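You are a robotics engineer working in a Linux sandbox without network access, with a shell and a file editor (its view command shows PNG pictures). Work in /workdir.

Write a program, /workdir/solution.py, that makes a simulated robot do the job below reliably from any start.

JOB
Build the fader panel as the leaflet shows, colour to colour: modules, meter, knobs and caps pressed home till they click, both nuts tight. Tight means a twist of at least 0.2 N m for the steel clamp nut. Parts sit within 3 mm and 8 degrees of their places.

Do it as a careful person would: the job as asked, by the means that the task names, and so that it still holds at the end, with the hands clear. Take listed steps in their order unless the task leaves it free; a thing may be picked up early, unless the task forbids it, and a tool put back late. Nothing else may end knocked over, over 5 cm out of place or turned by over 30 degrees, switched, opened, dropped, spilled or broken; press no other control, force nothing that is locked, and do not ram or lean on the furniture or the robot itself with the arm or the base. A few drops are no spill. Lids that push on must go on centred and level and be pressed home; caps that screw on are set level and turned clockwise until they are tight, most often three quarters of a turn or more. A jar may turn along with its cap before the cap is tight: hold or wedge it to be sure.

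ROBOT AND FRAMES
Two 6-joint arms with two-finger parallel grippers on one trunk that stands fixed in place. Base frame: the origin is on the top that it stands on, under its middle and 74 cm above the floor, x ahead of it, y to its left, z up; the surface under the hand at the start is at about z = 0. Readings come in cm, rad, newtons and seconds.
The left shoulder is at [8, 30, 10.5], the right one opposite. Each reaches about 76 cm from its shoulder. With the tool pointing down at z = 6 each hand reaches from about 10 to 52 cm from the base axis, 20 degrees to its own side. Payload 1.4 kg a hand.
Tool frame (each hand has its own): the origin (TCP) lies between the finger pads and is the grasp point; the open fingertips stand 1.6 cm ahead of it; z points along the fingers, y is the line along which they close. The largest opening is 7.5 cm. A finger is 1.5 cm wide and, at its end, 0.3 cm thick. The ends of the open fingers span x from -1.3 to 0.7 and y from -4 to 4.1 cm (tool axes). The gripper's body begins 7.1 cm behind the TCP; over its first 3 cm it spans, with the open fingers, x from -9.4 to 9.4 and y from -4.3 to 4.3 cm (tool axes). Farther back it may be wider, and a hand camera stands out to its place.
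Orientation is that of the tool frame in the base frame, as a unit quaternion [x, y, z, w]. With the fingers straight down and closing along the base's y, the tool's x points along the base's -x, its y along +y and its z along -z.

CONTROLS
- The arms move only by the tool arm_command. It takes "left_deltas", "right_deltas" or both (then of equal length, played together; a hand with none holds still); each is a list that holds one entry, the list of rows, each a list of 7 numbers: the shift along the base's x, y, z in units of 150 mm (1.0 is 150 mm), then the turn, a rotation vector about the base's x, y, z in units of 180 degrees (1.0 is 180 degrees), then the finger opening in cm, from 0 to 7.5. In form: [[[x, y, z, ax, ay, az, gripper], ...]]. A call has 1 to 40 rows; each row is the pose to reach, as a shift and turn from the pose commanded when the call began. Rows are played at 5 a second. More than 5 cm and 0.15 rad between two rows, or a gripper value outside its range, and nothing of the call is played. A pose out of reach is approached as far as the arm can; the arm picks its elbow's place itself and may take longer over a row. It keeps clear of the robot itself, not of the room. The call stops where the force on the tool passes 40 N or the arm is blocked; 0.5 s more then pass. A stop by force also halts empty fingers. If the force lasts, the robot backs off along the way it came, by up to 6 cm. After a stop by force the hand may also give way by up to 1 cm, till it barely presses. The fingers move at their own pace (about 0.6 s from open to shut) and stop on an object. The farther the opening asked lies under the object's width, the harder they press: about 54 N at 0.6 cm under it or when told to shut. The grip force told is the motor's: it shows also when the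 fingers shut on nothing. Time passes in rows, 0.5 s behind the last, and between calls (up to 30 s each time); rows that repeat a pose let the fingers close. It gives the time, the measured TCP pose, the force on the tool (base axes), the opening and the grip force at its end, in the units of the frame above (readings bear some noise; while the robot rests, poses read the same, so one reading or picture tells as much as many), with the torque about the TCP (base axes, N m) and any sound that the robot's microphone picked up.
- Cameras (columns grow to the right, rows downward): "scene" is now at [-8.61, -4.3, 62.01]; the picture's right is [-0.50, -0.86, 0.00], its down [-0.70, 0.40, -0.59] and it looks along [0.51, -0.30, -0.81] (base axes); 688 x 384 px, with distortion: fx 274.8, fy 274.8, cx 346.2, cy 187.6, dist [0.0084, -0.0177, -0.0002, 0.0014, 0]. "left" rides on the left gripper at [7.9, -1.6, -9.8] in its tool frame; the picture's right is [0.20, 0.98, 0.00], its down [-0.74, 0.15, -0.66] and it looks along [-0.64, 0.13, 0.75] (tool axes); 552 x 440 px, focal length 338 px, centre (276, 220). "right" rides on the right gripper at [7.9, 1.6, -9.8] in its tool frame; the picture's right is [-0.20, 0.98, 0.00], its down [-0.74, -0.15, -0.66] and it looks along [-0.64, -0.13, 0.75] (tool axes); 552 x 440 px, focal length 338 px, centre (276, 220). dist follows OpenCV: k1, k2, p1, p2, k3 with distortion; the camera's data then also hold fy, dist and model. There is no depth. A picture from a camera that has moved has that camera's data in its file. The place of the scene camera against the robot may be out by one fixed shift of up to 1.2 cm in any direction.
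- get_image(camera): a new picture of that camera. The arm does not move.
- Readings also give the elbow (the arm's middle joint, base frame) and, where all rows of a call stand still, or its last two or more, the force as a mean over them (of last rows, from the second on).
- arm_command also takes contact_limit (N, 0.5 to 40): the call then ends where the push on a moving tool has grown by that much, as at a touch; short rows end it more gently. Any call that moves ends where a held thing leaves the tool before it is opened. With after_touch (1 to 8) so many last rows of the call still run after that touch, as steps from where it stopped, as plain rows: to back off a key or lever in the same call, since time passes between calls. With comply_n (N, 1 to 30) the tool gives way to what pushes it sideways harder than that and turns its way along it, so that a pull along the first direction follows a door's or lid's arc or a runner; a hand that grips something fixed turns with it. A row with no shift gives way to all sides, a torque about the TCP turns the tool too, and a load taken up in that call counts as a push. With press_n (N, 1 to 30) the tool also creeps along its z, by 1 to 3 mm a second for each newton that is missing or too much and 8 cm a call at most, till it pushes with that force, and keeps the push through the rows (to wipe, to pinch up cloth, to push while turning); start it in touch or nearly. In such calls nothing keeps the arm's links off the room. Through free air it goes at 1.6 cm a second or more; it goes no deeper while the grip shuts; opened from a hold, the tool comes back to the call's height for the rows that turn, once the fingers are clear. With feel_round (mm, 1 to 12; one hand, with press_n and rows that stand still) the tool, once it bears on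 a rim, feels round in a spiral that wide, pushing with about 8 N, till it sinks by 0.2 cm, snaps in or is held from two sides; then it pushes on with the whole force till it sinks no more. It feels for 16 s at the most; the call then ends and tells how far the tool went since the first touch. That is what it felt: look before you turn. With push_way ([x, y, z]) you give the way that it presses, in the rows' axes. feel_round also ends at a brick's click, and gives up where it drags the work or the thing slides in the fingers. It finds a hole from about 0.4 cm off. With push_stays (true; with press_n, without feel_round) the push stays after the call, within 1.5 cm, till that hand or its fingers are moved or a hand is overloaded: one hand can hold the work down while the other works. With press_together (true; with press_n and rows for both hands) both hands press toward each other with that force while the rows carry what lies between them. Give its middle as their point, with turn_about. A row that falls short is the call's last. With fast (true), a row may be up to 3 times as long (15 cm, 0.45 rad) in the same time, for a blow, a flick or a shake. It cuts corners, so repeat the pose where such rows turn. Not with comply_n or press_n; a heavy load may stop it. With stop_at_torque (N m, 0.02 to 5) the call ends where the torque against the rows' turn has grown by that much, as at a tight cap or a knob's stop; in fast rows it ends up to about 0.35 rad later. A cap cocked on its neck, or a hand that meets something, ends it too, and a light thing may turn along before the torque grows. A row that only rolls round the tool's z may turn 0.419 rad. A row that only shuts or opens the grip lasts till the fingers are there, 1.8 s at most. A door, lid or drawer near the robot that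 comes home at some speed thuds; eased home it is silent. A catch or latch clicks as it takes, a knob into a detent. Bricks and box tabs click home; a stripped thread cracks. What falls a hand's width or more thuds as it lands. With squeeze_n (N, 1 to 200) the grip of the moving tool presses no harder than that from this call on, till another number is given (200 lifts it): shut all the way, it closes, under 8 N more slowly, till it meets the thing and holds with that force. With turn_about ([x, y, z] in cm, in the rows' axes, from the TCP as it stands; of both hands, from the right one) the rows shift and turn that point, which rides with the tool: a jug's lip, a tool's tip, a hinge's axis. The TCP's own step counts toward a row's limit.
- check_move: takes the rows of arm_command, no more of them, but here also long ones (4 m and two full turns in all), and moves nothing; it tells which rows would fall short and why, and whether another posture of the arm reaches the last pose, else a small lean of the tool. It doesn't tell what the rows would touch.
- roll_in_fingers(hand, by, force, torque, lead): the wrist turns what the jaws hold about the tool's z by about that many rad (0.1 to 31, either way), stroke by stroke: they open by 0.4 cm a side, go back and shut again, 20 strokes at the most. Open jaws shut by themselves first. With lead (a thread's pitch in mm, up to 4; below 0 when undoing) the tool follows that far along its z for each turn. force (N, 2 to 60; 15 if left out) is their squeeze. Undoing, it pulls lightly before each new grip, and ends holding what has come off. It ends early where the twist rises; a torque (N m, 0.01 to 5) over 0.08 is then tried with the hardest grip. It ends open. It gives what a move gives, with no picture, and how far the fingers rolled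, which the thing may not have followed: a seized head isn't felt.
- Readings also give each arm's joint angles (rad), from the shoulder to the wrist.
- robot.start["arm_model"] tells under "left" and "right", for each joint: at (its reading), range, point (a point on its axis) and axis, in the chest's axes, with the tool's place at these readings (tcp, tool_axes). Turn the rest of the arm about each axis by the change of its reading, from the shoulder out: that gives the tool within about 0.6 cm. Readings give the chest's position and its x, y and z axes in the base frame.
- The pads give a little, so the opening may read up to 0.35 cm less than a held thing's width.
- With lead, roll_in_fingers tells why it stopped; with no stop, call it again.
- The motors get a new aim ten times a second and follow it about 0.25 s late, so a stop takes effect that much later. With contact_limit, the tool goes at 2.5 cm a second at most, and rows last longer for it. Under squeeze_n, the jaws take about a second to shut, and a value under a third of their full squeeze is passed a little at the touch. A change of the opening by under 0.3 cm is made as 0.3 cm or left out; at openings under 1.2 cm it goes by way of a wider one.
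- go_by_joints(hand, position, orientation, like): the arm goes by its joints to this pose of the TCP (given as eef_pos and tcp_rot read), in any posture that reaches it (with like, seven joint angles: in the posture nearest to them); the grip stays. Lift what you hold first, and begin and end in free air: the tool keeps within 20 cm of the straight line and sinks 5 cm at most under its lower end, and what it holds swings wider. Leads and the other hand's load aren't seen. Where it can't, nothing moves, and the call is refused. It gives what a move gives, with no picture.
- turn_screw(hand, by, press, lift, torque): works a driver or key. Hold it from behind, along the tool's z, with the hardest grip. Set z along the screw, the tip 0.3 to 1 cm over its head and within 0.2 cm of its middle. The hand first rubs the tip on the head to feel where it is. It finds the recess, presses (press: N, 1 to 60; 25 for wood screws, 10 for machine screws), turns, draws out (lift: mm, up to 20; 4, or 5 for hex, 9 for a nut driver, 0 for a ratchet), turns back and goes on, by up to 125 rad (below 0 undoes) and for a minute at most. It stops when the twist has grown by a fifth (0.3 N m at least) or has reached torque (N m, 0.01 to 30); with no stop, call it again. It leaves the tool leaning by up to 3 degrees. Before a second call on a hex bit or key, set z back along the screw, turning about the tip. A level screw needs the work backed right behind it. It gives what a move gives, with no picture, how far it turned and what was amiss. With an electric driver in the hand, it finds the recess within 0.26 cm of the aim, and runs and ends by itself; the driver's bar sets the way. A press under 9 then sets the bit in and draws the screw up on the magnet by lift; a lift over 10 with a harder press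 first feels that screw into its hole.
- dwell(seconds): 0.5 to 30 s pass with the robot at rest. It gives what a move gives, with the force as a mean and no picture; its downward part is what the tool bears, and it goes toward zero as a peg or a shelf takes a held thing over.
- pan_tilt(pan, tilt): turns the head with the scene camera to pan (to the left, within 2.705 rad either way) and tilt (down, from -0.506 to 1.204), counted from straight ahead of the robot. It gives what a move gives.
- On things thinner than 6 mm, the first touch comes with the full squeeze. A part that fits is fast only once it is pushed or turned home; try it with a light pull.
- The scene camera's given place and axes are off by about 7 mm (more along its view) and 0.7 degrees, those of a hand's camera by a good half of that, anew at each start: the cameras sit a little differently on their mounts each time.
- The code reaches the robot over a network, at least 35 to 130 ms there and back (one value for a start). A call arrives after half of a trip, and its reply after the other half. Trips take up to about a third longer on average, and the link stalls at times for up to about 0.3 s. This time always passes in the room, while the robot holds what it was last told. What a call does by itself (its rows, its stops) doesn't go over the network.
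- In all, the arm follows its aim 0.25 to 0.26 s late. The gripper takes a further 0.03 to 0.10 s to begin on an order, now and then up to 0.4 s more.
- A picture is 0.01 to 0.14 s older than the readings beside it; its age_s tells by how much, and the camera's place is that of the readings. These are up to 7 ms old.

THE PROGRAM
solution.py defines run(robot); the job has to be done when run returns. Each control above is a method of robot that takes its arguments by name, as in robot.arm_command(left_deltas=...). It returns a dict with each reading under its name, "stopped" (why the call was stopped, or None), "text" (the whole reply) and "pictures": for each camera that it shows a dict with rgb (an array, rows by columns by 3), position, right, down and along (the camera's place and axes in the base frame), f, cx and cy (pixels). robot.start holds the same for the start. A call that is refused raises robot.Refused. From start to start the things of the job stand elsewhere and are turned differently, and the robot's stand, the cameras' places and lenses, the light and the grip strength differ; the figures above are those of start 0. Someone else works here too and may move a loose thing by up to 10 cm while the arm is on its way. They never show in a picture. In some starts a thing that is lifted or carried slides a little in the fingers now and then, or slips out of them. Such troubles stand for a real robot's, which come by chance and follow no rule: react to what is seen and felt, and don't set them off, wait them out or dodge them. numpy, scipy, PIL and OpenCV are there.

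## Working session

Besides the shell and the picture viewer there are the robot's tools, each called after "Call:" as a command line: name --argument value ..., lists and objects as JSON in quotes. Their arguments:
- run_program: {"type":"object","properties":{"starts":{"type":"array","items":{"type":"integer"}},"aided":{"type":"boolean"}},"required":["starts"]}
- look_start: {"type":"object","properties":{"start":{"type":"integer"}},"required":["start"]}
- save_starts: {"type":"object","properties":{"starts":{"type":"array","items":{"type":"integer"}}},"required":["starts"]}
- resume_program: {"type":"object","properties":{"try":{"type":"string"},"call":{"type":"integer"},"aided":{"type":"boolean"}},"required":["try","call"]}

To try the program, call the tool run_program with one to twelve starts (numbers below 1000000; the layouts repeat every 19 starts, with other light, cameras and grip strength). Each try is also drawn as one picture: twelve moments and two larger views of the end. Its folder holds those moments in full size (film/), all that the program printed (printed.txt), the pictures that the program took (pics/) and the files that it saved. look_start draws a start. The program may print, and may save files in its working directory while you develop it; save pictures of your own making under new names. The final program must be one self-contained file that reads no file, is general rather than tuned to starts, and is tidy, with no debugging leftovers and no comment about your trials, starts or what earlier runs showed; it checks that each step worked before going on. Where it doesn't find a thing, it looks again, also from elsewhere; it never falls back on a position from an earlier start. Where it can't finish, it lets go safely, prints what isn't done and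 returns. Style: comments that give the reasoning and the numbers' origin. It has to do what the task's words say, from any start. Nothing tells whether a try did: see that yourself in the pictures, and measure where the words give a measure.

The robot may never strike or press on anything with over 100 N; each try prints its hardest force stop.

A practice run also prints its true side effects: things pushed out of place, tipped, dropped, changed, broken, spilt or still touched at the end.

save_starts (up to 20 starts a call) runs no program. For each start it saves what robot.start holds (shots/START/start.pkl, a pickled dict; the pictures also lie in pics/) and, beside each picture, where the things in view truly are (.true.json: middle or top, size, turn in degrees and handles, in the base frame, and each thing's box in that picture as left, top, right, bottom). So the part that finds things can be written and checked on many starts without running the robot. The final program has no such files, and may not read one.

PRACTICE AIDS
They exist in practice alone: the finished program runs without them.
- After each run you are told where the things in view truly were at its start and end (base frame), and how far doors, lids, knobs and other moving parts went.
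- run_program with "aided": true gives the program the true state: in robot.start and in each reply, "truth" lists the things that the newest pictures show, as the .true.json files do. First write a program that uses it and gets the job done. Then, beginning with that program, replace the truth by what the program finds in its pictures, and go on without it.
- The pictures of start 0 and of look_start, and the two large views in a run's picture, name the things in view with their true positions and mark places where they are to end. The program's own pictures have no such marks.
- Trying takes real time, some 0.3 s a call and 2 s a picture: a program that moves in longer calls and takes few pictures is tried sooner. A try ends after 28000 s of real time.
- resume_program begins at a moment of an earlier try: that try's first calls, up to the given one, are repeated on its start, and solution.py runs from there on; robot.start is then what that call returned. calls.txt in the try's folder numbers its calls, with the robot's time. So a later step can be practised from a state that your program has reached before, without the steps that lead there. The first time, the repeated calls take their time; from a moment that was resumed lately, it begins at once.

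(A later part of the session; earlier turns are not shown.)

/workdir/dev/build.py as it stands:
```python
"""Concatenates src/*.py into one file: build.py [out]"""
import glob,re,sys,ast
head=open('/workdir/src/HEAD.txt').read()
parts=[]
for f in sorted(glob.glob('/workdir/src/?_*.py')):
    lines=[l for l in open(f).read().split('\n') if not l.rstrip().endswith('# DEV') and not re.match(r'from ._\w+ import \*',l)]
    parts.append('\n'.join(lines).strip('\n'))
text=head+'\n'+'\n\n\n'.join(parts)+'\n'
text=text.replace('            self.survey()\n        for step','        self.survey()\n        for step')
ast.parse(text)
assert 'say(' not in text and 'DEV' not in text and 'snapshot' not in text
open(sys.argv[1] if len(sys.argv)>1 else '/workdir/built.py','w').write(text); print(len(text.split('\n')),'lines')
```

Call:
run_program --starts '[72,73,74,75,76,77,78,79,80,81,82,83]'

```text
start 72: the program ran to its end; ended at 1641 s after 1276 calls; force stops 0; side effects: none; picture: runs/050_start72/film.png
truly, at the start (base frame, cm): module clamp bar middle [46.5, -13.5, 2.3], turned -90.0 degrees; red channel module middle [29.5, -36.5, 3.1], turned -90.0 degrees; red fader cap middle [12.3, 17.2, 0.7], turned 114.0 degrees; red square keycap middle [36.0, 19.7, 1.6], turned 94.0 degrees; yellow channel module middle [29.5, -44.5, 3.1], turned -90.0 degrees; yellow gain knob middle [39.9, 23.2, 1.9], turned 3.0 degrees; yellow fader cap middle [52.2, -51.5, 0.7], turned 28.0 degrees; yellow square keycap middle [49.4, -47.2, 1.6], turned 166.0 degrees; blue channel module middle [29.5, 11.5, 3.1], turned -90.0 degrees; blue gain knob middle [13.6, -52.4, 0.9], turned 53.0 degrees; blue fader cap middle [39.4, -57.3, 1.3], turned -24.0 degrees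; blue square keycap middle [34.9, 32.2, 0.6], turned 150.0 degrees; green channel module middle [29.5, 3.5, 3.1], turned -90.0 degrees; green gain knob middle [46.7, 16.4, 1.9], turned -42.0 degrees; green fader cap middle [47.7, -53.8, 1.7], turned -4.0 degrees; green square keycap middle [17.5, 6.9, 1.0], turned -175.0 degrees
truly, at the end (base frame, cm): module clamp bar middle [38.4, -13.4, 5.2], turned 90.0 degrees; red channel module middle [30.0, -7.2, 4.1], turned -90.0 degrees; red gain knob middle [35.3, -7.2, 5.8], turned 83.0 degrees; red fader cap middle [27.4, -7.2, 5.6], turned -91.0 degrees; red square keycap middle [23.3, -7.2, 5.5], turned 90.0 degrees; yellow channel module middle [30.0, -11.4, 4.1], turned -90.0 degrees; yellow gain knob middle [35.3, -11.4, 5.8], turned -71.0 degrees; yellow fader cap middle [27.4, -11.4, 5.6], turned -89.0 degrees; yellow square keycap middle [23.3, -11.4, 5.5], turned -179.0 degrees; blue channel module middle [30.0, -15.6, 4.1], turned -90.0 degrees; blue gain knob middle [35.3, -15.6, 5.8], turned 54.0 degrees; blue fader cap middle [27.4, -15.6, 5.6], turned 90.0 degrees; blue square keycap middle [23.3, -15.6, 5.5], turned -90.0 degrees; green channel module middle [30.0, -19.8, 4.1], turned -90.0 degrees; green gain knob middle [35.3, -19.8, 5.8], turned -177.0 degrees; green fader cap middle [27.4, -19.8, 5.6], turned -90.0 degrees
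UNDONE []

start 73: the program ran to its end; ended at 1575 s after 1151 calls; force stops 0; side effects: none; picture: runs/050_start73/film.png
truly, at the start (base frame, cm): module clamp bar middle [46.5, -13.5, 2.3], turned -90.0 degrees; red channel module middle [29.5, -36.5, 3.1], turned -90.0 degrees; red gain knob middle [14.3, -24.4, 0.9], turned -22.0 degrees; red fader cap middle [13.1, 16.8, 0.7], turned 59.0 degrees; red square keycap middle [36.0, 31.8, 0.6], turned -60.0 degrees; yellow channel module middle [29.5, -44.5, 3.1], turned -90.0 degrees; yellow gain knob middle [48.0, 2.1, 1.9], turned -88.0 degrees; yellow fader cap middle [28.6, -55.9, 1.7], turned -121.0 degrees; yellow square keycap middle [43.4, -52.4, 1.6], turned -159.0 degrees; blue channel module middle [29.5, 11.5, 3.1], turned -90.0 degrees; blue fader cap middle [48.0, -52.7, 1.7], turned -65.0 degrees; blue square keycap middle [39.8, 27.1, 0.6], turned 36.0 degrees; green channel module middle [29.5, 3.5, 3.1], turned -90.0 degrees; green gain knob middle [31.0, 28.6, 0.9], turned 9.0 degrees; green fader cap middle [40.9, -40.7, 1.7], turned -13.0 degrees; green square keycap middle [10.5, 11.3, 0.6], turned 9.0 degrees
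truly, at the end (base frame, cm): module clamp bar middle [38.3, -13.5, 5.2], turned -90.0 degrees; red channel module middle [30.0, -7.2, 4.1], turned -90.0 degrees; red gain knob middle [35.3, -7.2, 5.8], turned -5.0 degrees; red fader cap middle [27.4, -7.2, 5.6], turned 91.0 degrees; red square keycap middle [23.3, -7.2, 5.5], turned 91.0 degrees; yellow channel module middle [30.0, -11.4, 4.1], turned -90.0 degrees; yellow gain knob middle [35.3, -11.4, 5.8], turned 31.0 degrees; yellow fader cap middle [27.4, -11.4, 5.6], turned -90.0 degrees; yellow square keycap middle [23.3, -11.4, 5.5], turned -1.0 degrees; blue channel module middle [30.0, -15.6, 4.1], turned -90.0 degrees; blue gain knob middle [35.3, -15.6, 5.8], turned -66.0 degrees; blue fader cap middle [27.4, -15.6, 5.6], turned -89.0 degrees; blue square keycap middle [23.3, -15.6, 5.5], turned 180.0 degrees; green channel module middle [30.0, -19.8, 4.1], turned -90.0 degrees; green gain knob middle [35.3, -19.8, 5.8], turned -68.0 degrees; green fader cap middle [27.4, -19.8, 5.6], turned -89.0 degrees
UNDONE []

start 74: the program ran to its end; ended at 1725 s after 1197 calls; force stops 3, the hardest at 52 N; side effects: none; picture: runs/050_start74/film.png
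truly, at the start (base frame, cm): module clamp bar middle [46.5, -8.5, 2.3], turned -90.0 degrees; red channel module middle [29.5, -31.5, 3.1], turned -90.0 degrees; red gain knob middle [22.4, -50.6, 1.9], turned -32.0 degrees; red fader cap middle [7.9, 18.0, 0.7], turned -141.0 degrees; red square keycap middle [38.4, 30.0, 1.0], turned 69.0 degrees; yellow channel module middle [29.5, -39.5, 3.1], turned -90.0 degrees; yellow gain knob middle [44.2, 26.7, 1.9], turned 86.0 degrees; yellow fader cap middle [47.8, -30.8, 1.7], turned -54.0 degrees; yellow square keycap middle [48.7, -48.5, 1.6], turned -16.0 degrees; blue channel module middle [29.5, 16.5, 3.1], turned -90.0 degrees; blue fader cap middle [36.8, -45.8, 1.7], turned 58.0 degrees; blue square keycap middle [44.1, 16.6, 1.6], turned -121.0 degrees; green channel module middle [29.5, 8.5, 3.1], turned -90.0 degrees; green gain knob middle [36.5, 21.8, 1.9], turned -139.0 degrees; green square keycap middle [20.8, 22.0, 1.6], turned 68.0 degrees; needle meter middle [45.7, -25.5, 2.8], turned -90.0 degrees
truly, at the end (base frame, cm): module clamp bar middle [38.3, -8.5, 5.2], turned -91.0 degrees; red channel module middle [30.0, -2.2, 4.1], turned -90.0 degrees; red gain knob middle [35.3, -2.2, 5.8], turned 58.0 degrees; red fader cap middle [27.4, -2.2, 5.6], turned -89.0 degrees; red square keycap middle [23.3, -2.2, 5.5], turned 91.0 degrees; yellow channel module middle [30.0, -6.4, 4.1], turned -90.0 degrees; yellow gain knob middle [35.3, -6.4, 5.8], turned -110.0 degrees; yellow fader cap middle [27.4, -6.4, 5.6], turned 90.0 degrees; yellow square keycap middle [23.3, -6.4, 5.5], turned 0.0 degrees; blue channel module middle [30.0, -10.6, 4.1], turned -90.0 degrees; blue gain knob middle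 [35.3, -10.6, 5.8], turned 133.0 degrees; blue fader cap middle [27.4, -10.6, 5.6], turned 89.0 degrees; blue square keycap middle [23.3, -10.6, 5.5], turned 2.0 degrees; green channel module middle [30.0, -14.8, 4.1], turned -90.0 degrees; green gain knob middle [35.3, -14.8, 5.8], turned -109.0 degrees; green fader cap middle [27.4, -14.8, 5.6], turned 90.0 degrees
Trying again: the fingers didn't get the red fader cap as planned
UNDONE []

start 75: the program ran to its end; ended at 1741 s after 1340 calls; force stops 0; side effects: none; picture: runs/050_start75/film.png
truly, at the start (base frame, cm): module clamp bar middle [46.5, -13.5, 2.3], turned -90.0 degrees; red channel module middle [29.5, -36.5, 3.1], turned -90.0 degrees; red gain knob middle [26.4, -52.6, 1.9], turned -148.0 degrees; red fader cap middle [15.0, -3.5, 0.7], turned 83.0 degrees; red square keycap middle [38.2, 21.8, 1.6], turned -92.0 degrees; yellow channel module middle [29.5, -44.5, 3.1], turned -90.0 degrees; yellow gain knob middle [36.3, 25.7, 0.9], turned -111.0 degrees; yellow fader cap middle [42.9, -15.1, 1.7], turned 150.0 degrees; yellow square keycap middle [46.6, -48.5, 1.6], turned 82.0 degrees; blue channel module middle [29.5, 11.5, 3.1], turned -90.0 degrees; blue fader cap middle [43.3, -41.4, 1.7], turned 32.0 degrees; blue square keycap middle [52.0, 19.0, 1.0], turned -12.0 degrees; green channel module middle [29.5, 3.5, 3.1], turned -90.0 degrees; green gain knob middle [30.3, 29.1, 0.9], turned -85.0 degrees; green fader cap middle [49.4, -41.8, 1.7], turned 113.0 degrees; green square keycap middle [6.2, 12.2, 0.6], turned -20.0 degrees
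truly, at the end (base frame, cm): module clamp bar middle [38.3, -13.5, 5.2], turned -91.0 degrees; red channel module middle [30.0, -7.2, 4.1], turned -90.0 degrees; red gain knob middle [35.3, -7.2, 5.8], turned -147.0 degrees; red fader cap middle [27.4, -7.2, 5.6], turned 90.0 degrees; red square keycap middle [23.3, -7.2, 5.5], turned -90.0 degrees; yellow channel module middle [30.0, -11.4, 4.1], turned -90.0 degrees; yellow gain knob middle [35.3, -11.4, 5.8], turned -65.0 degrees; yellow fader cap middle [27.4, -11.4, 5.6], turned 89.0 degrees; yellow square keycap middle [23.3, -11.4, 5.5], turned 180.0 degrees; blue channel module middle [30.0, -15.6, 4.1], turned -90.0 degrees; blue gain knob middle [35.3, -15.6, 5.8], turned -12.0 degrees; blue fader cap middle [27.4, -15.6, 5.6], turned 90.0 degrees; blue square keycap middle [23.3, -15.6, 5.5], turned 178.0 degrees; green channel module middle [30.0, -19.8, 4.1], turned -90.0 degrees; green gain knob middle [35.3, -19.8, 5.8], turned 160.0 degrees; green fader cap middle [27.4, -19.8, 5.6], turned -91.0 degrees
UNDONE []

start 76: the program ran to its end; ended at 1733 s after 1334 calls; force stops 0; side effects: none; picture: runs/050_start76/film.png
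truly, at the start (base frame, cm): module clamp bar middle [46.5, -13.5, 2.3], turned -90.0 degrees; red channel module middle [29.5, -36.5, 3.1], turned -90.0 degrees; red gain knob middle [16.8, -53.8, 0.8], turned 94.0 degrees; red fader cap middle [11.9, 7.9, 0.7], turned -85.0 degrees; red square keycap middle [41.9, 7.6, 1.6], turned -147.0 degrees; yellow channel module middle [29.5, -44.5, 3.1], turned -90.0 degrees; yellow gain knob middle [44.8, 24.9, 0.9], turned 49.0 degrees; yellow fader cap middle [44.4, -56.1, 1.7], turned 49.0 degrees; yellow square keycap middle [49.9, -54.8, 1.6], turned -16.0 degrees; blue channel module middle [29.5, 11.5, 3.1], turned -90.0 degrees; blue fader cap middle [46.7, -39.7, 1.7], turned 44.0 degrees; blue square keycap middle [45.6, 19.5, 1.6], turned 130.0 degrees; green channel module middle [29.5, 3.5, 3.1], turned -90.0 degrees; green gain knob middle [47.0, 12.1, 1.9], turned -18.0 degrees; green fader cap middle [40.3, -52.6, 1.7], turned 116.0 degrees; green square keycap middle [22.9, 20.4, 1.6], turned -57.0 degrees
truly, at the end (base frame, cm): module clamp bar middle [38.4, -13.5, 5.2], turned -90.0 degrees; red channel module middle [30.0, -7.2, 4.1], turned -90.0 degrees; red gain knob middle [35.3, -7.2, 5.8], turned -127.0 degrees; red fader cap middle [27.4, -7.2, 5.6], turned -90.0 degrees; red square keycap middle [23.3, -7.2, 5.5], turned 179.0 degrees; yellow channel module middle [30.0, -11.4, 4.1], turned -90.0 degrees; yellow gain knob middle [35.3, -11.4, 5.8], turned -20.0 degrees; yellow fader cap middle [27.4, -11.4, 5.6], turned 89.0 degrees; yellow square keycap middle [23.3, -11.4, 5.5], turned -90.0 degrees; blue channel module middle [30.0, -15.6, 4.1], turned -90.0 degrees; blue gain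 knob middle [35.3, -15.6, 5.8], turned -103.0 degrees; blue fader cap middle [27.4, -15.6, 5.6], turned 91.0 degrees; blue square keycap middle [23.3, -15.6, 5.5], turned -90.0 degrees; green channel module middle [30.0, -19.8, 4.1], turned -90.0 degrees; green gain knob middle [35.3, -19.8, 5.8], turned 166.0 degrees; green fader cap middle [27.4, -19.8, 5.6], turned 89.0 degrees
UNDONE []

start 77: the program ran to its end; ended at 1525 s after 1128 calls; force stops 0; side effects: none; picture: runs/050_start77/film.png
truly, at the start (base frame, cm): module clamp bar middle [46.5, -13.5, 2.3], turned -90.0 degrees; red channel module middle [29.5, -36.5, 3.1], turned -90.0 degrees; red gain knob middle [14.6, -52.6, 0.9], turned -47.0 degrees; red fader cap middle [4.3, 7.9, 0.7], turned 131.0 degrees; red square keycap middle [32.3, 17.3, 1.6], turned -120.0 degrees; yellow channel module middle [29.5, -44.5, 3.1], turned -90.0 degrees; yellow gain knob middle [36.3, 24.6, 0.9], turned -164.0 degrees; yellow fader cap middle [49.9, -54.3, 1.7], turned -27.0 degrees; yellow square keycap middle [45.6, -52.8, 1.6], turned 146.0 degrees; blue channel module middle [29.5, 11.5, 3.1], turned -90.0 degrees; blue gain knob middle [16.4, -24.7, 0.9], turned 40.0 degrees; blue fader cap middle [49.1, -39.3, 1.7], turned 171.0 degrees; blue square keycap middle [41.0, 14.3, 1.6], turned -149.0 degrees; green channel module middle [29.5, 3.5, 3.1], turned -90.0 degrees; green gain knob middle [44.1, 8.7, 1.9], turned 101.0 degrees; green fader cap middle [42.3, -42.1, 1.7], turned -12.0 degrees
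truly, at the end (base frame, cm): module clamp bar middle [38.3, -13.4, 5.2], turned 90.0 degrees; red channel module middle [30.0, -7.2, 4.1], turned -90.0 degrees; red gain knob middle [35.3, -7.2, 5.8], turned -1.0 degrees; red fader cap middle [27.4, -7.2, 5.6], turned 90.0 degrees; red square keycap middle [23.3, -7.2, 5.5], turned -179.0 degrees; yellow channel module middle [30.0, -11.4, 4.1], turned -90.0 degrees; yellow gain knob middle [35.3, -11.4, 5.8], turned 47.0 degrees; yellow fader cap middle [27.4, -11.4, 5.6], turned 90.0 degrees; yellow square keycap middle [23.3, -11.4, 5.5], turned -89.0 degrees; blue channel module middle [30.0, -15.6, 4.1], turned -90.0 degrees; blue gain knob middle [35.3, -15.6, 5.8], turned 40.0 degrees; blue fader cap middle [27.4, -15.6, 5.6], turned 89.0 degrees; blue square keycap middle [23.3, -15.6, 5.5], turned 0.0 degrees; green channel module middle [30.0, -19.8, 4.1], turned -90.0 degrees; green gain knob middle [35.3, -19.8, 5.8], turned -49.0 degrees; green fader cap middle [27.4, -19.8, 5.6], turned -90.0 degrees
UNDONE []

start 78: the program ran to its end; ended at 1690 s after 1225 calls; force stops 0; side effects: none; picture: runs/050_start78/film.png
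truly, at the start (base frame, cm): module clamp bar middle [46.5, -13.5, 2.3], turned -90.0 degrees; red channel module middle [29.5, -36.5, 3.1], turned -90.0 degrees; red fader cap middle [11.5, 4.8, 0.7], turned -144.0 degrees; red square keycap middle [30.0, 23.2, 1.6], turned -96.0 degrees; yellow channel module middle [29.5, -44.5, 3.1], turned -90.0 degrees; yellow gain knob middle [40.3, 22.0, 1.9], turned -115.0 degrees; yellow fader cap middle [39.0, -49.3, 1.7], turned -99.0 degrees; yellow square keycap middle [49.3, -39.1, 1.6], turned -57.0 degrees; blue channel module middle [29.5, 11.5, 3.1], turned -90.0 degrees; blue fader cap middle [40.9, -45.8, 1.7], turned -57.0 degrees; blue square keycap middle [34.1, 33.1, 0.6], turned -16.0 degrees; green channel module middle [29.5, 3.5, 3.1], turned -90.0 degrees; green gain knob middle [47.1, 26.0, 0.9], turned -156.0 degrees; green fader cap middle [46.1, -54.2, 1.7], turned 69.0 degrees; green square keycap middle [7.0, 6.9, 0.6], turned -108.0 degrees; needle meter middle [45.7, -30.5, 2.8], turned -90.0 degrees
truly, at the end (base frame, cm): module clamp bar middle [38.3, -13.4, 5.2], turned 90.0 degrees; red channel module middle [30.0, -7.2, 4.1], turned -90.0 degrees; red gain knob middle [35.3, -7.2, 5.8], turned 153.0 degrees; red fader cap middle [27.4, -7.2, 5.6], turned -90.0 degrees; red square keycap middle [23.3, -7.2, 5.5], turned -90.0 degrees; yellow channel module middle [30.0, -11.4, 4.1], turned -90.0 degrees; yellow gain knob middle [35.3, -11.4, 5.8], turned 170.0 degrees; yellow fader cap middle [27.4, -11.4, 5.6], turned -89.0 degrees; yellow square keycap middle [23.3, -11.4, 5.5], turned -1.0 degrees; blue channel module middle [30.0, -15.6, 4.1], turned -90.0 degrees; blue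 gain knob middle [35.3, -15.6, 5.8], turned 113.0 degrees; blue fader cap middle [27.4, -15.6, 5.6], turned -92.0 degrees; blue square keycap middle [23.3, -15.6, 5.5], turned -178.0 degrees; green channel module middle [30.0, -19.8, 4.1], turned -90.0 degrees; green gain knob middle [35.3, -19.8, 5.8], turned 1.0 degrees; green fader cap middle [27.4, -19.8, 5.6], turned -89.0 degrees
UNDONE []

start 79: the program ran to its end; ended at 1577 s after 1159 calls; force stops 0; side effects: none; picture: runs/050_start79/film.png
truly, at the start (base frame, cm): module clamp bar middle [46.5, -23.5, 2.3], turned -90.0 degrees; red channel module middle [29.5, -46.5, 3.1], turned -90.0 degrees; red gain knob middle [14.7, -44.4, 0.9], turned -25.0 degrees; red fader cap middle [5.9, 8.0, 0.7], turned 61.0 degrees; red square keycap middle [48.5, -0.2, 1.6], turned -8.0 degrees; yellow channel module middle [29.5, -54.5, 3.1], turned -90.0 degrees; yellow gain knob middle [34.2, 13.2, 1.9], turned -13.0 degrees; yellow fader cap middle [48.2, -46.2, 1.7], turned -7.0 degrees; blue channel module middle [29.5, 1.5, 3.1], turned -90.0 degrees; blue gain knob middle [13.9, -56.5, 0.9], turned 151.0 degrees; blue fader cap middle [29.5, -64.8, 1.7], turned -81.0 degrees; blue square keycap middle [44.5, -1.1, 1.6], turned 35.0 degrees; green channel module middle [29.5, -6.5, 3.1], turned -90.0 degrees; green gain knob middle [48.8, 13.0, 1.9], turned 8.0 degrees; green fader cap middle [39.8, -62.6, 1.7], turned -126.0 degrees; green square keycap middle [7.8, -8.6, 0.6], turned 148.0 degrees
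truly, at the end (base frame, cm): module clamp bar middle [38.3, -23.5, 5.2], turned -90.0 degrees; red channel module middle [30.0, -17.2, 4.1], turned -90.0 degrees; red gain knob middle [35.3, -17.2, 5.8], turned -24.0 degrees; red fader cap middle [27.4, -17.2, 5.6], turned 89.0 degrees; red square keycap middle [23.3, -17.2, 5.5], turned 90.0 degrees; yellow channel module middle [30.0, -21.4, 4.1], turned -90.0 degrees; yellow gain knob middle [35.3, -21.4, 5.8], turned 1.0 degrees; yellow fader cap middle [27.4, -21.4, 5.6], turned -91.0 degrees; yellow square keycap middle [23.3, -21.4, 5.5], turned 89.0 degrees; blue channel module middle [30.0, -25.6, 4.1], turned -90.0 degrees; blue gain knob middle [35.3, -25.6, 5.8], turned 151.0 degrees; blue fader cap middle [27.4, -25.6, 5.6], turned -90.0 degrees; blue square keycap middle [23.3, -25.6, 5.5], turned 90.0 degrees; green channel module middle [30.0, -29.8, 4.1], turned -90.0 degrees; green gain knob middle [35.3, -29.8, 5.8], turned 37.0 degrees; green fader cap middle [27.4, -29.8, 5.6], turned 89.0 degrees
Trying again: the fingers didn't get the yellow keycap as planned
UNDONE []

start 80: the program ran to its end; ended at 1893 s after 1424 calls; force stops 0; side effects: none; picture: runs/050_start80/film.png
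truly, at the start (base frame, cm): module clamp bar middle [46.5, -8.5, 2.3], turned -90.0 degrees; red channel module middle [30.5, -29.4, 3.1], turned 93.0 degrees; red gain knob middle [13.9, -23.8, 0.9], turned 28.0 degrees; red fader cap middle [13.0, 16.6, 0.7], turned 77.0 degrees; red square keycap middle [51.4, 15.1, 1.0], turned -77.0 degrees; yellow channel module middle [29.5, -39.5, 3.1], turned -90.0 degrees; yellow gain knob middle [47.9, 19.9, 1.9], turned -8.0 degrees; yellow fader cap middle [41.5, -35.2, 1.7], turned -80.0 degrees; yellow square keycap middle [48.0, -37.7, 1.6], turned 107.0 degrees; blue channel module middle [29.5, 16.5, 3.1], turned -90.0 degrees; blue fader cap middle [46.5, -42.0, 1.7], turned 86.0 degrees; blue square keycap middle [30.1, 38.5, 0.6], turned 12.0 degrees; green channel module middle [29.5, 8.5, 3.1], turned -90.0 degrees; green gain knob middle [50.2, 25.8, 1.9], turned 106.0 degrees; green fader cap middle [41.9, -48.8, 1.7], turned -43.0 degrees; green square keycap middle [16.8, 7.3, 1.0], turned 4.0 degrees
truly, at the end (base frame, cm): module clamp bar middle [38.4, -8.5, 5.2], turned 90.0 degrees; red channel module middle [30.0, -2.2, 4.1], turned -90.0 degrees; red gain knob middle [35.3, -2.2, 5.8], turned 88.0 degrees; red fader cap middle [27.4, -2.2, 5.6], turned 90.0 degrees; red square keycap middle [23.3, -2.2, 5.5], turned 89.0 degrees; yellow channel module middle [30.0, -6.4, 4.1], turned -90.0 degrees; yellow gain knob middle [35.3, -6.4, 5.8], turned -30.0 degrees; yellow fader cap middle [27.4, -6.4, 5.6], turned -89.0 degrees; yellow square keycap middle [23.3, -6.4, 5.5], turned -90.0 degrees; blue channel module middle [30.0, -10.6, 4.1], turned -90.0 degrees; blue gain knob middle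 [35.3, -10.6, 5.8], turned -82.0 degrees; blue fader cap middle [27.4, -10.6, 5.6], turned 90.0 degrees; blue square keycap middle [23.3, -10.6, 5.5], turned 179.0 degrees; green channel module middle [30.0, -14.8, 4.1], turned -90.0 degrees; green gain knob middle [35.3, -14.8, 5.8], turned -59.0 degrees; green fader cap middle [27.4, -14.8, 5.6], turned -90.0 degrees
Trying again: the nut has left the fingers
Trying again: the green knob sits too badly in the fingers
Trying again: the red keycap has left the fingers
UNDONE []

start 81: the program ran to its end; ended at 2000 s after 1252 calls; force stops 0; side effects: none; picture: runs/050_start81/film.png
truly, at the start (base frame, cm): module clamp bar middle [46.5, -3.5, 2.3], turned -90.0 degrees; red channel module middle [29.5, -26.5, 3.1], turned -90.0 degrees; red gain knob middle [14.9, -23.2, 0.9], turned 130.0 degrees; red fader cap middle [13.0, 10.6, 0.7], turned -169.0 degrees; red square keycap middle [43.5, 39.8, 0.6], turned -150.0 degrees; yellow channel module middle [34.4, -39.7, 3.1], turned -22.0 degrees; yellow gain knob middle [40.6, 15.5, 1.9], turned -87.0 degrees; yellow fader cap middle [42.9, -13.5, 1.7], turned -160.0 degrees; yellow square keycap middle [42.2, -47.7, 1.0], turned -111.0 degrees; blue channel module middle [29.5, 21.5, 3.1], turned -90.0 degrees; blue gain knob middle [14.4, -19.4, 0.9], turned -130.0 degrees; blue fader cap middle [46.9, -30.8, 1.7], turned 34.0 degrees; blue square keycap middle [40.6, 21.8, 1.6], turned -75.0 degrees; green channel module middle [29.5, 13.5, 3.1], turned -90.0 degrees; green gain knob middle [41.6, 35.2, 0.9], turned -103.0 degrees; green fader cap middle [52.4, -45.6, 0.7], turned -151.0 degrees
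truly, at the end (base frame, cm): module clamp bar middle [38.3, -3.5, 5.2], turned -90.0 degrees; red channel module middle [30.0, 2.8, 4.1], turned -90.0 degrees; red gain knob middle [10.5, -29.8, 0.8], turned 99.0 degrees; red fader cap middle [13.0, 10.6, 0.7], turned -169.0 degrees; red square keycap middle [43.5, 39.8, 0.6], turned -150.0 degrees; yellow channel module middle [30.0, -1.4, 4.1], turned -90.0 degrees; yellow gain knob middle [35.3, -1.4, 5.8], turned 77.0 degrees; yellow square keycap middle [42.2, -47.7, 1.0], turned -111.0 degrees; blue channel module middle [30.0, -5.6, 4.1], turned -90.0 degrees; blue gain knob middle [35.3, -5.6, 5.8], turned -129.0 degrees; blue fader cap middle [46.9, -30.8, 1.7], turned 34.0 degrees; blue square keycap middle [40.6, 21.8, 1.6], turned -75.0 degrees; green channel module middle [30.0, -9.8, 4.1], turned -90.0 degrees; green gain knob middle [35.3, -9.8, 5.8], turned 123.0 degrees; green fader cap middle [52.4, -45.6, 0.7], turned -151.0 degrees; green square keycap middle [7.8, 8.4, 0.6], turned -162.0 degrees
Trying again: the fingers didn't get the red knob as planned
Trying again: no sure way to take the red knob
Trying again: no sure way to take the red knob
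Trying again: no sure way to take the red knob
Trying again: no sure way to take the red knob
Trying again: no sure way to take the red knob
Trying again: no sure way to take the red knob
Trying again: no sure way to take the red knob
Trying again: no sure way to take the red knob
Trying again: no sure way to take the red knob
STOPPED the leaflet's next step can't be begun
UNDONE ['red knob', 'red fader cap', 'yellow fader cap', 'blue fader cap', 'green fader cap', 'red keycap', 'yellow keycap', 'blue keycap', 'green keycap']

start 82: the program ran to its end; ended at 1799 s after 1418 calls; force stops 0; side effects: none; picture: runs/050_start82/film.png
truly, at the start (base frame, cm): module clamp bar middle [46.5, -13.5, 2.3], turned -90.0 degrees; red channel module middle [29.5, -36.5, 3.1], turned -90.0 degrees; red fader cap middle [11.4, 4.1, 0.7], turned -107.0 degrees; red square keycap middle [43.5, 3.5, 1.6], turned -90.0 degrees; yellow channel module middle [29.5, -44.5, 3.1], turned -90.0 degrees; yellow gain knob middle [49.2, 22.3, 1.9], turned -147.0 degrees; yellow fader cap middle [42.5, -39.1, 1.7], turned -45.0 degrees; blue channel module middle [29.5, 11.5, 3.1], turned -90.0 degrees; blue gain knob middle [16.8, -50.7, 0.8], turned 92.0 degrees; blue square keycap middle [30.7, 27.5, 0.6], turned 167.0 degrees; green channel module middle [29.5, 3.5, 3.1], turned -90.0 degrees; green gain knob middle [36.9, 24.5, 0.9], turned 93.0 degrees; green fader cap middle [46.1, -52.5, 1.7], turned 33.0 degrees; green square keycap middle [11.4, 16.3, 0.6], turned 30.0 degrees; needle meter middle [45.7, -30.5, 2.8], turned -90.0 degrees; steel clamp nut middle [37.5, 33.8, 0.7], turned 110.0 degrees
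truly, at the end (base frame, cm): module clamp bar middle [38.4, -13.4, 5.2], turned 90.0 degrees; red channel module middle [30.0, -7.2, 4.1], turned -90.0 degrees; red gain knob middle [35.3, -7.2, 5.8], turned -90.0 degrees; red fader cap middle [27.4, -7.2, 5.6], turned -90.0 degrees; red square keycap middle [23.3, -7.2, 5.5], turned -89.0 degrees; yellow channel module middle [30.0, -11.4, 4.1], turned -90.0 degrees; yellow gain knob middle [35.3, -11.4, 5.8], turned 151.0 degrees; yellow fader cap middle [27.4, -11.4, 5.6], turned -90.0 degrees; yellow square keycap middle [23.3, -11.4, 5.5], turned -90.0 degrees; blue channel module middle [30.0, -15.6, 4.1], turned -90.0 degrees; blue gain knob middle [35.3, -15.6, 5.8], turned -156.0 degrees; blue fader cap middle [27.4, -15.6, 5.6], turned -89.0 degrees; blue square keycap middle [23.3, -15.6, 5.5], turned 1.0 degrees; green channel module middle [30.0, -19.8, 4.1], turned -90.0 degrees; green gain knob middle [35.3, -19.8, 5.8], turned -17.0 degrees; green fader cap middle [27.4, -19.8, 5.6], turned 91.0 degrees
Trying again: the fingers didn't get the blue module as planned
UNDONE []

start 83: the program ran to its end; ended at 2028 s after 1476 calls; force stops 0; side effects: none; picture: runs/050_start83/film.png
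truly, at the start (base frame, cm): module clamp bar middle [46.5, -13.5, 2.3], turned -90.0 degrees; red channel module middle [29.5, -36.5, 3.1], turned -90.0 degrees; red gain knob middle [26.7, -49.4, 1.9], turned -58.0 degrees; red fader cap middle [13.7, 6.2, 0.7], turned 135.0 degrees; red square keycap middle [32.8, 31.5, 0.6], turned 17.0 degrees; yellow channel module middle [29.5, -44.5, 3.1], turned -90.0 degrees; yellow gain knob middle [50.3, 7.1, 1.9], turned 75.0 degrees; yellow fader cap middle [36.2, -52.8, 1.7], turned -39.0 degrees; yellow square keycap middle [46.7, -51.1, 1.6], turned -25.0 degrees; blue channel module middle [29.5, 11.5, 3.1], turned -90.0 degrees; blue gain knob middle [16.9, -33.8, 0.8], turned -91.0 degrees; blue fader cap middle [51.5, -48.8, 1.2], turned 114.0 degrees; blue square keycap middle [45.8, 24.5, 1.0], turned 80.0 degrees; green channel module middle [29.5, 3.5, 3.1], turned -90.0 degrees; green gain knob middle [45.4, 27.6, 0.9], turned -10.0 degrees; green fader cap middle [45.7, -56.4, 1.7], turned -135.0 degrees
truly, at the end (base frame, cm): module clamp bar middle [38.3, -13.5, 5.2], turned 90.0 degrees; red channel module middle [30.0, -7.2, 4.1], turned -90.0 degrees; red gain knob middle [35.3, -7.2, 5.8], turned -58.0 degrees; red fader cap middle [27.4, -7.2, 5.6], turned 89.0 degrees; red square keycap middle [23.3, -7.2, 5.5], turned -2.0 degrees; yellow channel module middle [30.0, -11.4, 4.1], turned -90.0 degrees; yellow gain knob middle [35.3, -11.4, 5.8], turned -90.0 degrees; yellow fader cap middle [27.4, -11.4, 5.6], turned -90.0 degrees; yellow square keycap middle [23.3, -11.4, 5.5], turned 179.0 degrees; blue channel module middle [30.0, -15.6, 4.1], turned -90.0 degrees; blue gain knob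 middle [35.3, -15.6, 5.8], turned 152.0 degrees; blue fader cap middle [27.4, -15.6, 5.6], turned 90.0 degrees; blue square keycap middle [23.3, -15.6, 5.5], turned 180.0 degrees; green channel module middle [30.0, -19.8, 4.1], turned -90.0 degrees; green gain knob middle [35.3, -19.8, 5.8], turned 147.0 degrees; green fader cap middle [27.4, -19.8, 5.6], turned -90.0 degrees
Trying again: the fingers didn't get the blue module as planned
Trying again: the fingers aren't on the nut
Trying again: the fingers didn't get the yellow knob as planned
UNDONE []
```

```bash
cd /workdir; python dev/build.py && python dev/lint.py built.py; cp dev/built_047.py solution.py
awk '/===== red knob/{f=1} f' runs/050_start81/dev.txt | head -30 | cut -c1-200; echo; awk '/===== red fader/{f=1} f' runs/050_start74/dev.txt | head -30 | cut -c1-260
```

```text
3189 lines
unused local meter_shape colour
unused local bar_shape colour
unused local nut_shape colour
lines 3189 over120: []
730 1012s ===== red knob cpu 51
730 1012s  plan red knob [ 14.72 -22.19   0.76] 0 0.07 True ('right', True, 1.5, 12, 3.2)
733 1022s    look right free 0.95 51
733 1022s  plan red knob [ 11.94 -28.18   0.87] 0 0.07 True ('right', True, 9.6, 34, 3.2)
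738 1032s    look right free 0.0 0
738 1032s  plan red knob [ 12.02 -28.24   0.83] 0 0.07 True ('right', True, 9.1, 34, 3.2)
740 1038s  at pick [-0.07  0.01 -0.03] [0.21 1.17 1.29]
741 1039s  gripped 0.0 1.6
745 1043s TROUBLE the fingers didn't get the red knob as planned
745 1043s  inspect [ 12.02 -28.24   0.83]
751 1058s    look left 0.86 79 1.5 [-0.03  0.07 -0.07] [0.14 0.05 0.02]
751 1058s  plan red knob [ 10.42 -28.59   0.79] 90 0.18 False None
754 1064s    look left free 0.82 25
754 1064s  plan red knob [ 10.48 -28.52   0.79] 90 0.17 False None
757 1070s    look left free 0.9 57
757 1070s  plan red knob [ 10.47 -28.53   0.79] 90 0.15 False None
760 1075s    look left free 0.87 53
760 1075s  plan red knob [ 10.51 -28.57   0.79] 90 0.14 False None
760 1075s TROUBLE no sure way to take the red knob
760 1075s  inspect [ 12.02 -28.24   0.83]
763 1081s    look left free 0.85 54
763 1081s  inspect [ 10.38 -28.48   0.79]
766 1087s    look left 0.84 85 1.1 [-0.01  0.05  0.  ] [0.04 0.01 0.03]
766 1087s  inspect [ 10.44 -28.57   0.79]
769 1092s    look left free 0.78 52
769 1092s  sweep [ 12.02 -28.24   0.83]
774 1106s    look right 0.84 149 1.8 [ 0.05 -0.05  0.04] [-0.02 -0.11 -0.09]
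778 1116s    look right 0.89 237 1.4 [0.05 0.01 0.01] [-0.02 -0.14  0.03]
781 1121s    look right 0.95 68 1.8 [ 0.07 -0.    0.03] [ 0.   -0.15 -0.09]
784 1125s    look right free 0.0 0

822 1170s ===== red fader cap cpu 60
822 1170s  plan red fader cap [ 8.08 17.65  0.63] 0 0.03 True ('left', True, 4.8, 14, 3.0)
825 1180s    look left free 0.0 0
825 1180s  plan red fader cap [ 8.1  17.35  0.62] 0 0.05 True ('left', True, 2.8, 6, 3.5)
830 1191s    look left free 0.0 0
830 1191s  plan red fader cap [ 8.05 17.13  0.63] 0 0.03 True ('left', True, 2.5, 6, 3.5)
831 1192s    ! arm_command None ["left hand out of reach, approached as far as the arm can: row 1 (row 1: the arm would meet the robot's body; short by 0.4 cm and 0.035 rad)"]
833 1194s    ! arm_command stopped in row 2 (left hand): the force on the tool passed its limit at 46 N (the readings are from after the stop) (hand on the robot's body); the commanded pose is now the measured one ["left hand out of reach, approached as far as
835 1197s    ! arm_command stopped in row 2 (left hand): the force on the tool passed its limit at 52 N (the readings are from after the stop) (hand on the robot's body); the commanded pose is now the measured one []
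837 1200s    ! arm_command stopped in row 2 (left hand): the force on the tool passed its limit at 40 N (the readings are from after the stop) (hand on the robot's body); the commanded pose is now the measured one ["left hand out of reach, approached as far as
837 1200s  at pick [0.18 0.8  5.22] [-1.3  0.3  6.5]
841 1204s TROUBLE the fingers didn't get the red fader cap as planned
841 1204s  inspect [ 8.05 17.13  0.63]
844 1212s    look left free 0.0 0
844 1212s  plan red fader cap [ 8.12 17.24  0.63] 0 0.03 True ('left', True, 3.5, 13, 3.0)
847 1218s    look left free 0.0 0
847 1218s  plan red fader cap [ 8.1  17.36  0.59] 0 0.04 True ('left', True, 3.6, 13, 3.0)
852 1224s  at pick [ 0.01 -0.04  0.12] [ 0.  -1.4 -0.7]
853 1225s  gripped 1.35 1.4
856 1227s    look left free 0.0 0 load 0.87 [0.26 0.07 1.55] [-0.18  1.81  0.35]
859 1234s    look left 0.88 780 1.6 [ 0.01  0.01 -0.04] [ 0.12 -0.04 -0.02] load 0.85 [0.32 0.05 1.44] [-0.23  0.59  0.37]
859 1234s   aim 0.5 1.83 [ 0.03 -0.  ] [1.94 0.2  0.2 ]
862 1236s    look left 0.88 710 2.2 [ 0.04 -0.03 -0.03] [-0.   -0.04  0.14] load 0.92 [0.31 0.05 1.46] [-0.25  0.73  0.4 ]
862 1236s   aim 0.8 0.56 [ 0.06 -0.01] [ 0.3  -0.23  0.63]
864 1238s    look left 0.88 636 0.3 [ 0.03 -0.01  0.03] [ 0.07 -0.21  0.13] load 0.95 [0.31 0.05 1.47] [-0.16  0.65  0.32]
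864 1238s  ## dip fader cap [ 0.04  0.03 -0.27] -0.26 [ 0.67 -0.19  0.83] [-1.2  1.7 -0.1] 0.0
865 1239s    ! arm_command None ['heard: snap']
865 1239s   press 13 [ 0.1 -2.2 16.3]
867 1240s    look left 0.87 619 0.2 [-0.06 -0.01 -0.02] [0.07 0.01 0.09] load 0.95 [0.33 0.04 1.41] [-0.09  0.08  0.35]
867 1240s  ## home fader cap left [ 0.02  0.   -0.09] -0.08 [ 0.45 -0.76  0.52] cam [-0.   -0.04  0.08] 0.0
```

```bash
cd /workdir; cat src/g_grasp.py
```

```text
from f_find import *

# ---------------------------------------------------------------------------
# Which arm takes a part, how, and where it goes next.
# Costs are in rough units of risk: 1 is a noticeably worse grip or posture.
# ---------------------------------------------------------------------------

PITCHES = np.arange(-36, 37, 6) * DEG  # beyond this the gripper's body comes down on the table
CANTS = np.array([0, 12, -12, 24, -24]) * DEG  # beyond this the upper finger misses even a knob
SKEWS = np.array([0, 14, -14, 28, -28]) * DEG
RELEASE = 0.9  # how much wider than a part the fingers open to let go of it
LOOK = 4.0  # from this far behind the grip, the fingers no longer hide the part


class Move:
    """An arm takes a thing from the tool pose pick, with the fingers that far open.

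    It comes from the readings hover along down. held is the thing's pose once the pads have squared it.
    """

    def __init__(self, arm, pick, held, hover, down, width, opening, cost):
        self.arm, self.pick, self.held, self.hover, self.down = arm, pick, held, hover, down
        self.width, self.opening, self.cost, self.direct = width, opening, cost, True


def strain(arm, poses, rise):
    """The cost of coming near the joints' ends at these poses or that far above them; infinite beyond reach."""
    low, high = (arm.model.rough_readings(T) for T in (poses, shifted(poses, rise * EZ)))
    leeway = np.minimum(arm.chain.leeway(low), arm.chain.leeway(high))
    return np.where(leeway > 0.045, 6 * np.maximum(0.2 - leeway, 0) + 12 * arm.chain.overbend(high), np.inf)


def cheapest(costs, most):
    """The indices of the lowest finite costs, in their order."""
    order = np.argsort(costs, axis=None)[:most]
    return zip(*np.unravel_index(order[np.isfinite(costs.flat[order])], costs.shape))


def fallen(thing, T, level):
    """A part as it comes to lie when it is let go at T: on the face that is lowest."""
    kind, up = thing.kind, T[2, :3]
    R = T[:3, :3] @ rotation(unit(np.cross(np.eye(3)[np.argmax(np.abs(up))] * np.sign(up), up))
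                             * np.arccos(min(1.0, np.abs(up).max())))
    T = pose(apply(T, kind.middle) - R @ kind.middle, R)
    return Thing(kind, thing.colour, shifted(T, (level - apply(T, kind.corners)[:, 2].min()) * EZ))


class Picks:
    """The tool poses from which the fingers can take a thing as it lies.

    The hand may pitch about the line along which it closes. With a cant it also leans along
    that line, away from the robot's own body, and tips a small part as it closes. As a last
    resort it takes a part by an end, or comes skewed about the vertical and turns it with the pads.
    """

    def __init__(self, thing, obstacles, failed=(), cants=(0,), last_resort=False):
        self.thing, self.obstacles = thing, obstacles
        self.failed = [move for move in failed if np.linalg.norm(move.pick[:3, 3] - thing.middle) < 3]
        self.fitting = {}
        self.own = None if thing.kind.small else Obstacles(thing.solids)
        kind, T = thing.kind, thing.pose
        corners = apply(T, kind.corners)
        asides = (0, 0.35, -0.35) + (0.7, -0.7) * last_resort
        skews = SKEWS if last_resort and (kind.turns < 24 or abs(T[2, 2]) < 0.9) else (0,)
        pitch, aside, short = (v.ravel() for v in np.meshgrid(PITCHES, asides, (0, 0.3, 0.7)))
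        poses, grabs, costs, self.ways = [np.zeros((0, 4, 4))], [np.zeros((0, 4, 4))], [[]], []
        for (point, axis, width), side, cant, skew in itertools.product(kind.grips, (1, -1), cants, skews):
            middle, y = apply(T, point), side * T[:3, :3] @ axis
            if abs(y[2]) > (0.1 if kind.turns == 24 and axis[2] == 0 else 0.3 if cant else 0.6):
                continue
            # With a diagonal near the way they close, a part would jam between the pads instead of turning.
            if skew and np.arctan2(np.ptp(corners @ unit(np.cross(y, EZ))), width) - abs(skew) < 28 * DEG:
                continue
            # The fingertips' lower corner stays 0.25 cm above the thing's underside.
            depth = ((corners - middle) @ unit(y * y[2] - EZ)).max() - 0.25
            depth = min(kind.bite, depth - (width / 2 + 0.7) * abs(np.sin(cant))) - short
            tipping = pose(middle, rotation(skew * EZ) @ rotation(cant * unit(np.cross(y, EZ)))) @ pose(-middle)
            y = tipping[:3, :3] @ y
            down = unit(y * y[2] - EZ)
            z = np.outer(np.cos(pitch), down) + np.outer(np.sin(pitch), np.cross(y, down))
            R = np.stack([np.cross(y, z), np.broadcast_to(y, z.shape), z], axis=-1)
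            bite = (depth - np.maximum(*((x - aside) * -np.sin(pitch) for x in (0.73, -0.54)))) / np.cos(pitch)
            held_at = np.c_[aside, 0 * aside, TIP - bite]
            enough = bite > -0.3
            poses.append(pose(middle - (R @ held_at[..., None])[..., 0], R)[enough])
            grabs.append(inverse(tipping @ T) @ poses[-1])  # the tool in the thing's frame
            costs.append((2 * np.abs(aside) + 2 * short + 3 * np.maximum(0.3 - bite, 0) + 3 * abs(y[2])
                          + 2 * abs(cant) + 3 * abs(skew)
                          + 0.3 * (axis is not kind.grips[0][1] and kind.turns < 4) + 0.3 * abs(point[1]))[enough])
            self.ways += [(down, width, (width + 1.4 * abs(np.sin(skew))) / np.cos(skew))] * enough.sum()
        self.poses, self.grabs, self.costs = (np.concatenate(part) for part in (poses, grabs, costs))

    def turn_to(self, T):
        """0 for the poses that are turned like T, up to 2 for those that are turned right round."""
        return np.abs(3 - np.einsum("nij,ij->n", self.poses[:, :3, :3], T[:3, :3])) / 2

    def cost_for(self, arm):
        cost = self.costs + strain(arm, self.poses, 2.0)
        some = np.isfinite(cost)
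        if some.any():
            room = guard_room(arm.chain, arm.model.rough_readings(self.poses[some]), 3.0)
            # The command leads the tool by some millimetres, and the guard is known to a centimetre.
            tight = 0.4 * np.maximum(2.5 - room, 0) + 5 * np.maximum(1.5 - room, 0)
            cost[some] += np.where(room > 0, tight * (1 + len(self.failed) / 2), np.inf)
        # A plan should stay the same when it is made anew on the way, but not when it has failed.
        failures = sum(np.exp(-self.turn_to(move.pick) / 0.1) * (1 if move.arm is arm else 0.5) for move in self.failed)
        return cost + 0.25 * np.sqrt(self.turn_to(arm.tool)) + failures * (1 + failures)

    def fit(self, i):
        """(opening, added cost) with which the fingers get round the thing, or None."""
        if i not in self.fitting:
            T, self.fitting[i] = self.poses[i], None
            for spare, margin, cost in ((1.6, 0.4, 0), (1.1, 0.2, 0.4), (0.7, 0.05, 1.2)):
                opening = min(OPEN, self.ways[i][2] + spare)
                if self.obstacles.admit(T, opening, margin) and (not self.own or self.own.admit(T, opening, 0)):
                    self.fitting[i] = opening, cost
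                    break
        return self.fitting[i]

    def move(self, arm, i, cost):
        """The move for one of the poses, if the arm gets there."""
        T, (down, width, _), fit = self.poses[i], self.ways[i], self.fit(i)
        q = fit and arm.reaches(T, 0.03)
        if q is None or self.obstacles.room(arm, q, fit[0]) <= 0:
            return None
        options = []
        # Near the robot's own body there is more room along the fingers than straight above.
        for way in (down, T[:3, 2]):
            hover = arm.reaches(shifted(T, -LOOK * way), 0.03)
            if hover is None or arm.chain.overbend(hover) > 0:
                hover = raised(arm, q, LOOK, -way)
            options.append((min(self.obstacles.room(arm, hover, fit[0]), 1.5), hover, way))
        room, hover, down = max(options, key=lambda option: option[0])
        if room < 0.3 or hover is q:
            return None
        return Move(arm, T, T @ inverse(self.grabs[i]), hover, down, width, fit[0], cost + fit[1] + 1.5 - room)


class Planner:
    def __init__(self, bench, arms):
        self.bench, self.arms, self.failed = bench, arms, []

    def obstacles(self, but=None):
        return Obstacles(self.bench.room + self.bench.blocks + self.bench.solids(but))

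    @staticmethod
    def home_costs(arm, kind, grabs, home):
        """For each grab (the tool in the part's frame) and each of the part's like turns: tool pose and cost."""
        places = home @ kind.spins @ grabs[:, None]
        lean = np.arccos(np.clip(-grabs[:, 2, 2], -1, 1))
        cost = np.where(lean < 27 * DEG, (lean / (14 * DEG)) ** 2, np.inf)
        cost = np.repeat(cost[:, None], kind.turns, axis=1)
        some = np.isfinite(cost[:, 0])
        cost[some] += strain(arm, places[some], kind.brim - kind.seat + 0.6)
        return places, cost

    def way_home(self, arm, home):
        """The pose at home in which the held thing is best put in, or None."""
        thing = arm.load.thing
        places, costs = self.home_costs(arm, thing.kind, inverse(arm.load.hold)[None], home)
        obstacles = self.obstacles()
        for _, k in cheapest(costs, 24):
            if obstacles.admit(shifted(places[0, k], 0.15 * EZ), arm.opening + RELEASE, 0.1):
                return home @ thing.kind.spins[k]
        return None

    def direct(self, picks, home):
        """The best move that takes a thing straight home, or None."""
        kind, best = picks.thing.kind, None
        for arm in self.arms:
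            first = picks.cost_for(arm)
            some = np.flatnonzero(np.isfinite(first))
            places, costs = self.home_costs(arm, kind, picks.grabs[some], home)
            costs += first[some, None]
            for i, in cheapest(costs.min(axis=1), 200):
                if best and costs[i].min() >= best.cost:
                    break
                width = picks.ways[some[i]][1]
                admitted = (costs[i, k] for k, in cheapest(costs[i], 8)
                            if picks.obstacles.admit(places[i, k], width + RELEASE, 0.15))
                cost = picks.fit(some[i]) and next(admitted, None)
                move = cost is not None and picks.move(arm, some[i], cost)
                if move and (not best or move.cost < best.cost):
                    best = move
        return best

    @staticmethod
    def set_down_costs(grabs):
        """For each grab and each pitch of the tool: the cost of letting go of the part like that."""
        ups = np.array([tool_pose(np.zeros(3), 0, pitch)[2, :3] for pitch in PITCHES])
        tilt = np.arccos(np.clip(grabs[:, 2, :3] @ ups.T, -1, 1))
        # Up to 33 degrees a part falls upright; with more it is only a step on the way.
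        askew = np.abs(tilt - np.pi / 2 * np.rint(tilt / (np.pi / 2)))
        return (np.where(askew < 33 * DEG, (askew / (18 * DEG)) ** 2, np.inf) + (PITCHES / (30 * DEG)) ** 2
                + 8 * np.rint(tilt / (np.pi / 2)))

    def spots(self, thing, home, obstacles):
        """Free places on board and table, and the cost of each: they should be handy for the arm nearest home."""
        # What slips on the way there should land well away from the table's edges.
        points = apply(self.bench.console, self.bench.GRID[inside((-22, 23, -42, 48), self.bench.GRID)])
        points[:, 2] = self.bench.ground(points)
        level = np.ptp(self.bench.ground(points[:, None] + 2.5 * self.bench.AROUND), axis=1) == 0
        room = np.min([solid.clearance(points + 0.4 * EZ) for solid in obstacles.solids[2:]], axis=0)
        radius = min((np.linalg.norm((points - arm.chain.foot)[:, :2], axis=1) for arm in self.arms),
                     key=lambda r: r[np.argmin(np.linalg.norm(points - home[:3, 3], axis=1))])
        cost = (0.1 * np.maximum(np.abs(radius - 31) - 5, 0) + 0.4 * np.maximum(6 - room, 0)
                + 0.01 * np.linalg.norm(points - thing.middle, axis=1))
        free = level & (room > 3.5)
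        return points[free], cost[free]

    def set_down(self, arm, thing, grab, width, home):
        """(cost, tool pose) for laying a held thing down where it can be taken better; None if there is no place."""
        kind, obstacles = thing.kind, self.obstacles(thing)
        spots, spot_costs = self.spots(thing, home, obstacles)
        pitch_costs = self.set_down_costs(grab[None])[0]
        tools, costs, (hand, pad) = [], [], hand_points(round(width + RELEASE, 1))
        for j, in cheapest(pitch_costs, 3):
            R = turned(tool_pose(np.zeros(3), 0, PITCHES[j])[:3, :3], 18)
            middle = R @ apply(inverse(grab), kind.middle)
            # If the fingertips stick out below the part, it has to drop the rest of the way.
            underside = (apply(inverse(grab), kind.corners) @ R[0, 2]).min()
            drop = np.clip(underside - (hand @ R[0, 2] - pad).min() + 0.1, 0, 0.8)
            middle[:, 2] = underside - drop
            tools.append(pose(spots[:, None] - middle, R))
            costs.append(pitch_costs[j] + 5 * drop + spot_costs[:, None] + strain(arm, tools[-1], 2.0)
                         + np.where(guard_room(arm.chain, arm.model.rough_readings(tools[-1]).reshape(-1, 6), 4.0) > 3,
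                                    0, np.inf).reshape(len(spots), -1))
        if not costs:
            return None
        # A little chance keeps the candidates from being all alike.
        tools, costs = np.array(tools), np.array(costs)
        others, found, trials = Obstacles(obstacles.solids[2:]), [], 0
        for index in cheapest(costs + np.random.default_rng(0).random(costs.shape), 1500):
            T = tools[index] @ inverse(grab)
            points = apply(T, kind.points)
            if (np.ptp(self.bench.ground(points)) > 0 or others.clearance(points) < 1.2
                    or not obstacles.admit(shifted(tools[index], 0.1 * EZ), width + RELEASE, 0.5)):
                continue
            onward = self.outlook(Picks(fallen(thing, T, spots[index[1], 2]), obstacles), home)
            found.append((costs[index] + min(onward, 12 + spot_costs[index[1]]), tools[index]))
            trials += 4 if onward < 8 else 1
            if trials >= 24:
                break
        return min(found, key=lambda f: f[0], default=None)

    def outlook(self, picks, home):
        """The cost of a thing's next move if it lies like that: home, or else one turn nearer to upright."""
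        if picks.thing.upright:
            move = self.direct(picks, home)
            return move.cost if move else np.inf
        costs = (np.min([picks.cost_for(arm) for arm in self.arms], axis=0)
                 + self.set_down_costs(picks.grabs).min(axis=1, initial=np.inf))
        return next((3.5 + costs[i] for i, in cheapest(costs, 30) if picks.fit(i)), np.inf)

    def plan(self, thing, home):
        """The best move with a thing, or None."""
        body = [np.zeros(3)] + [arm.chain.foot for arm in self.arms]
        cramped = thing.kind.small and np.linalg.norm((body - thing.middle)[:, :2], axis=1).min() < 13
        picks = functools.partial(Picks, thing, self.obstacles(thing), self.failed)
        best = self.choose(picks(CANTS if cramped else (0,)), home)
        if thing.kind.small and (best is None or best.cost > 15 or cramped and best.cost > 5):
            best = self.choose(picks(CANTS, last_resort=True), home) or best
        return best

    def choose(self, picks, home):
        """The best of the picks: straight home, or else to a place from where the thing gets there."""
        thing = picks.thing
        best = self.direct(picks, home)
        for arm in self.arms:
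            later = self.set_down_costs(picks.grabs).min(axis=1, initial=np.inf)
            first, tried = picks.cost_for(arm) + 3.5, []  # a second handling has its own risk
            for i, in cheapest(first + later, 2500):
                if len(tried) == 3 or best and first[i] + later[i] >= best.cost:
                    break
                if any(np.abs(picks.poses[i, :3, :3] - R).max() < 0.08 for R in tried):
                    continue
                move = picks.move(arm, i, first[i])
                if move:
                    tried.append(move.pick[:3, :3])
                    rest = self.set_down(arm, thing, picks.grabs[i], move.width, home)
                    move.cost, move.direct = move.cost + (rest[0] if rest else np.inf), False
                    if rest and (not best or move.cost < best.cost):
                        best = move
        return best
```

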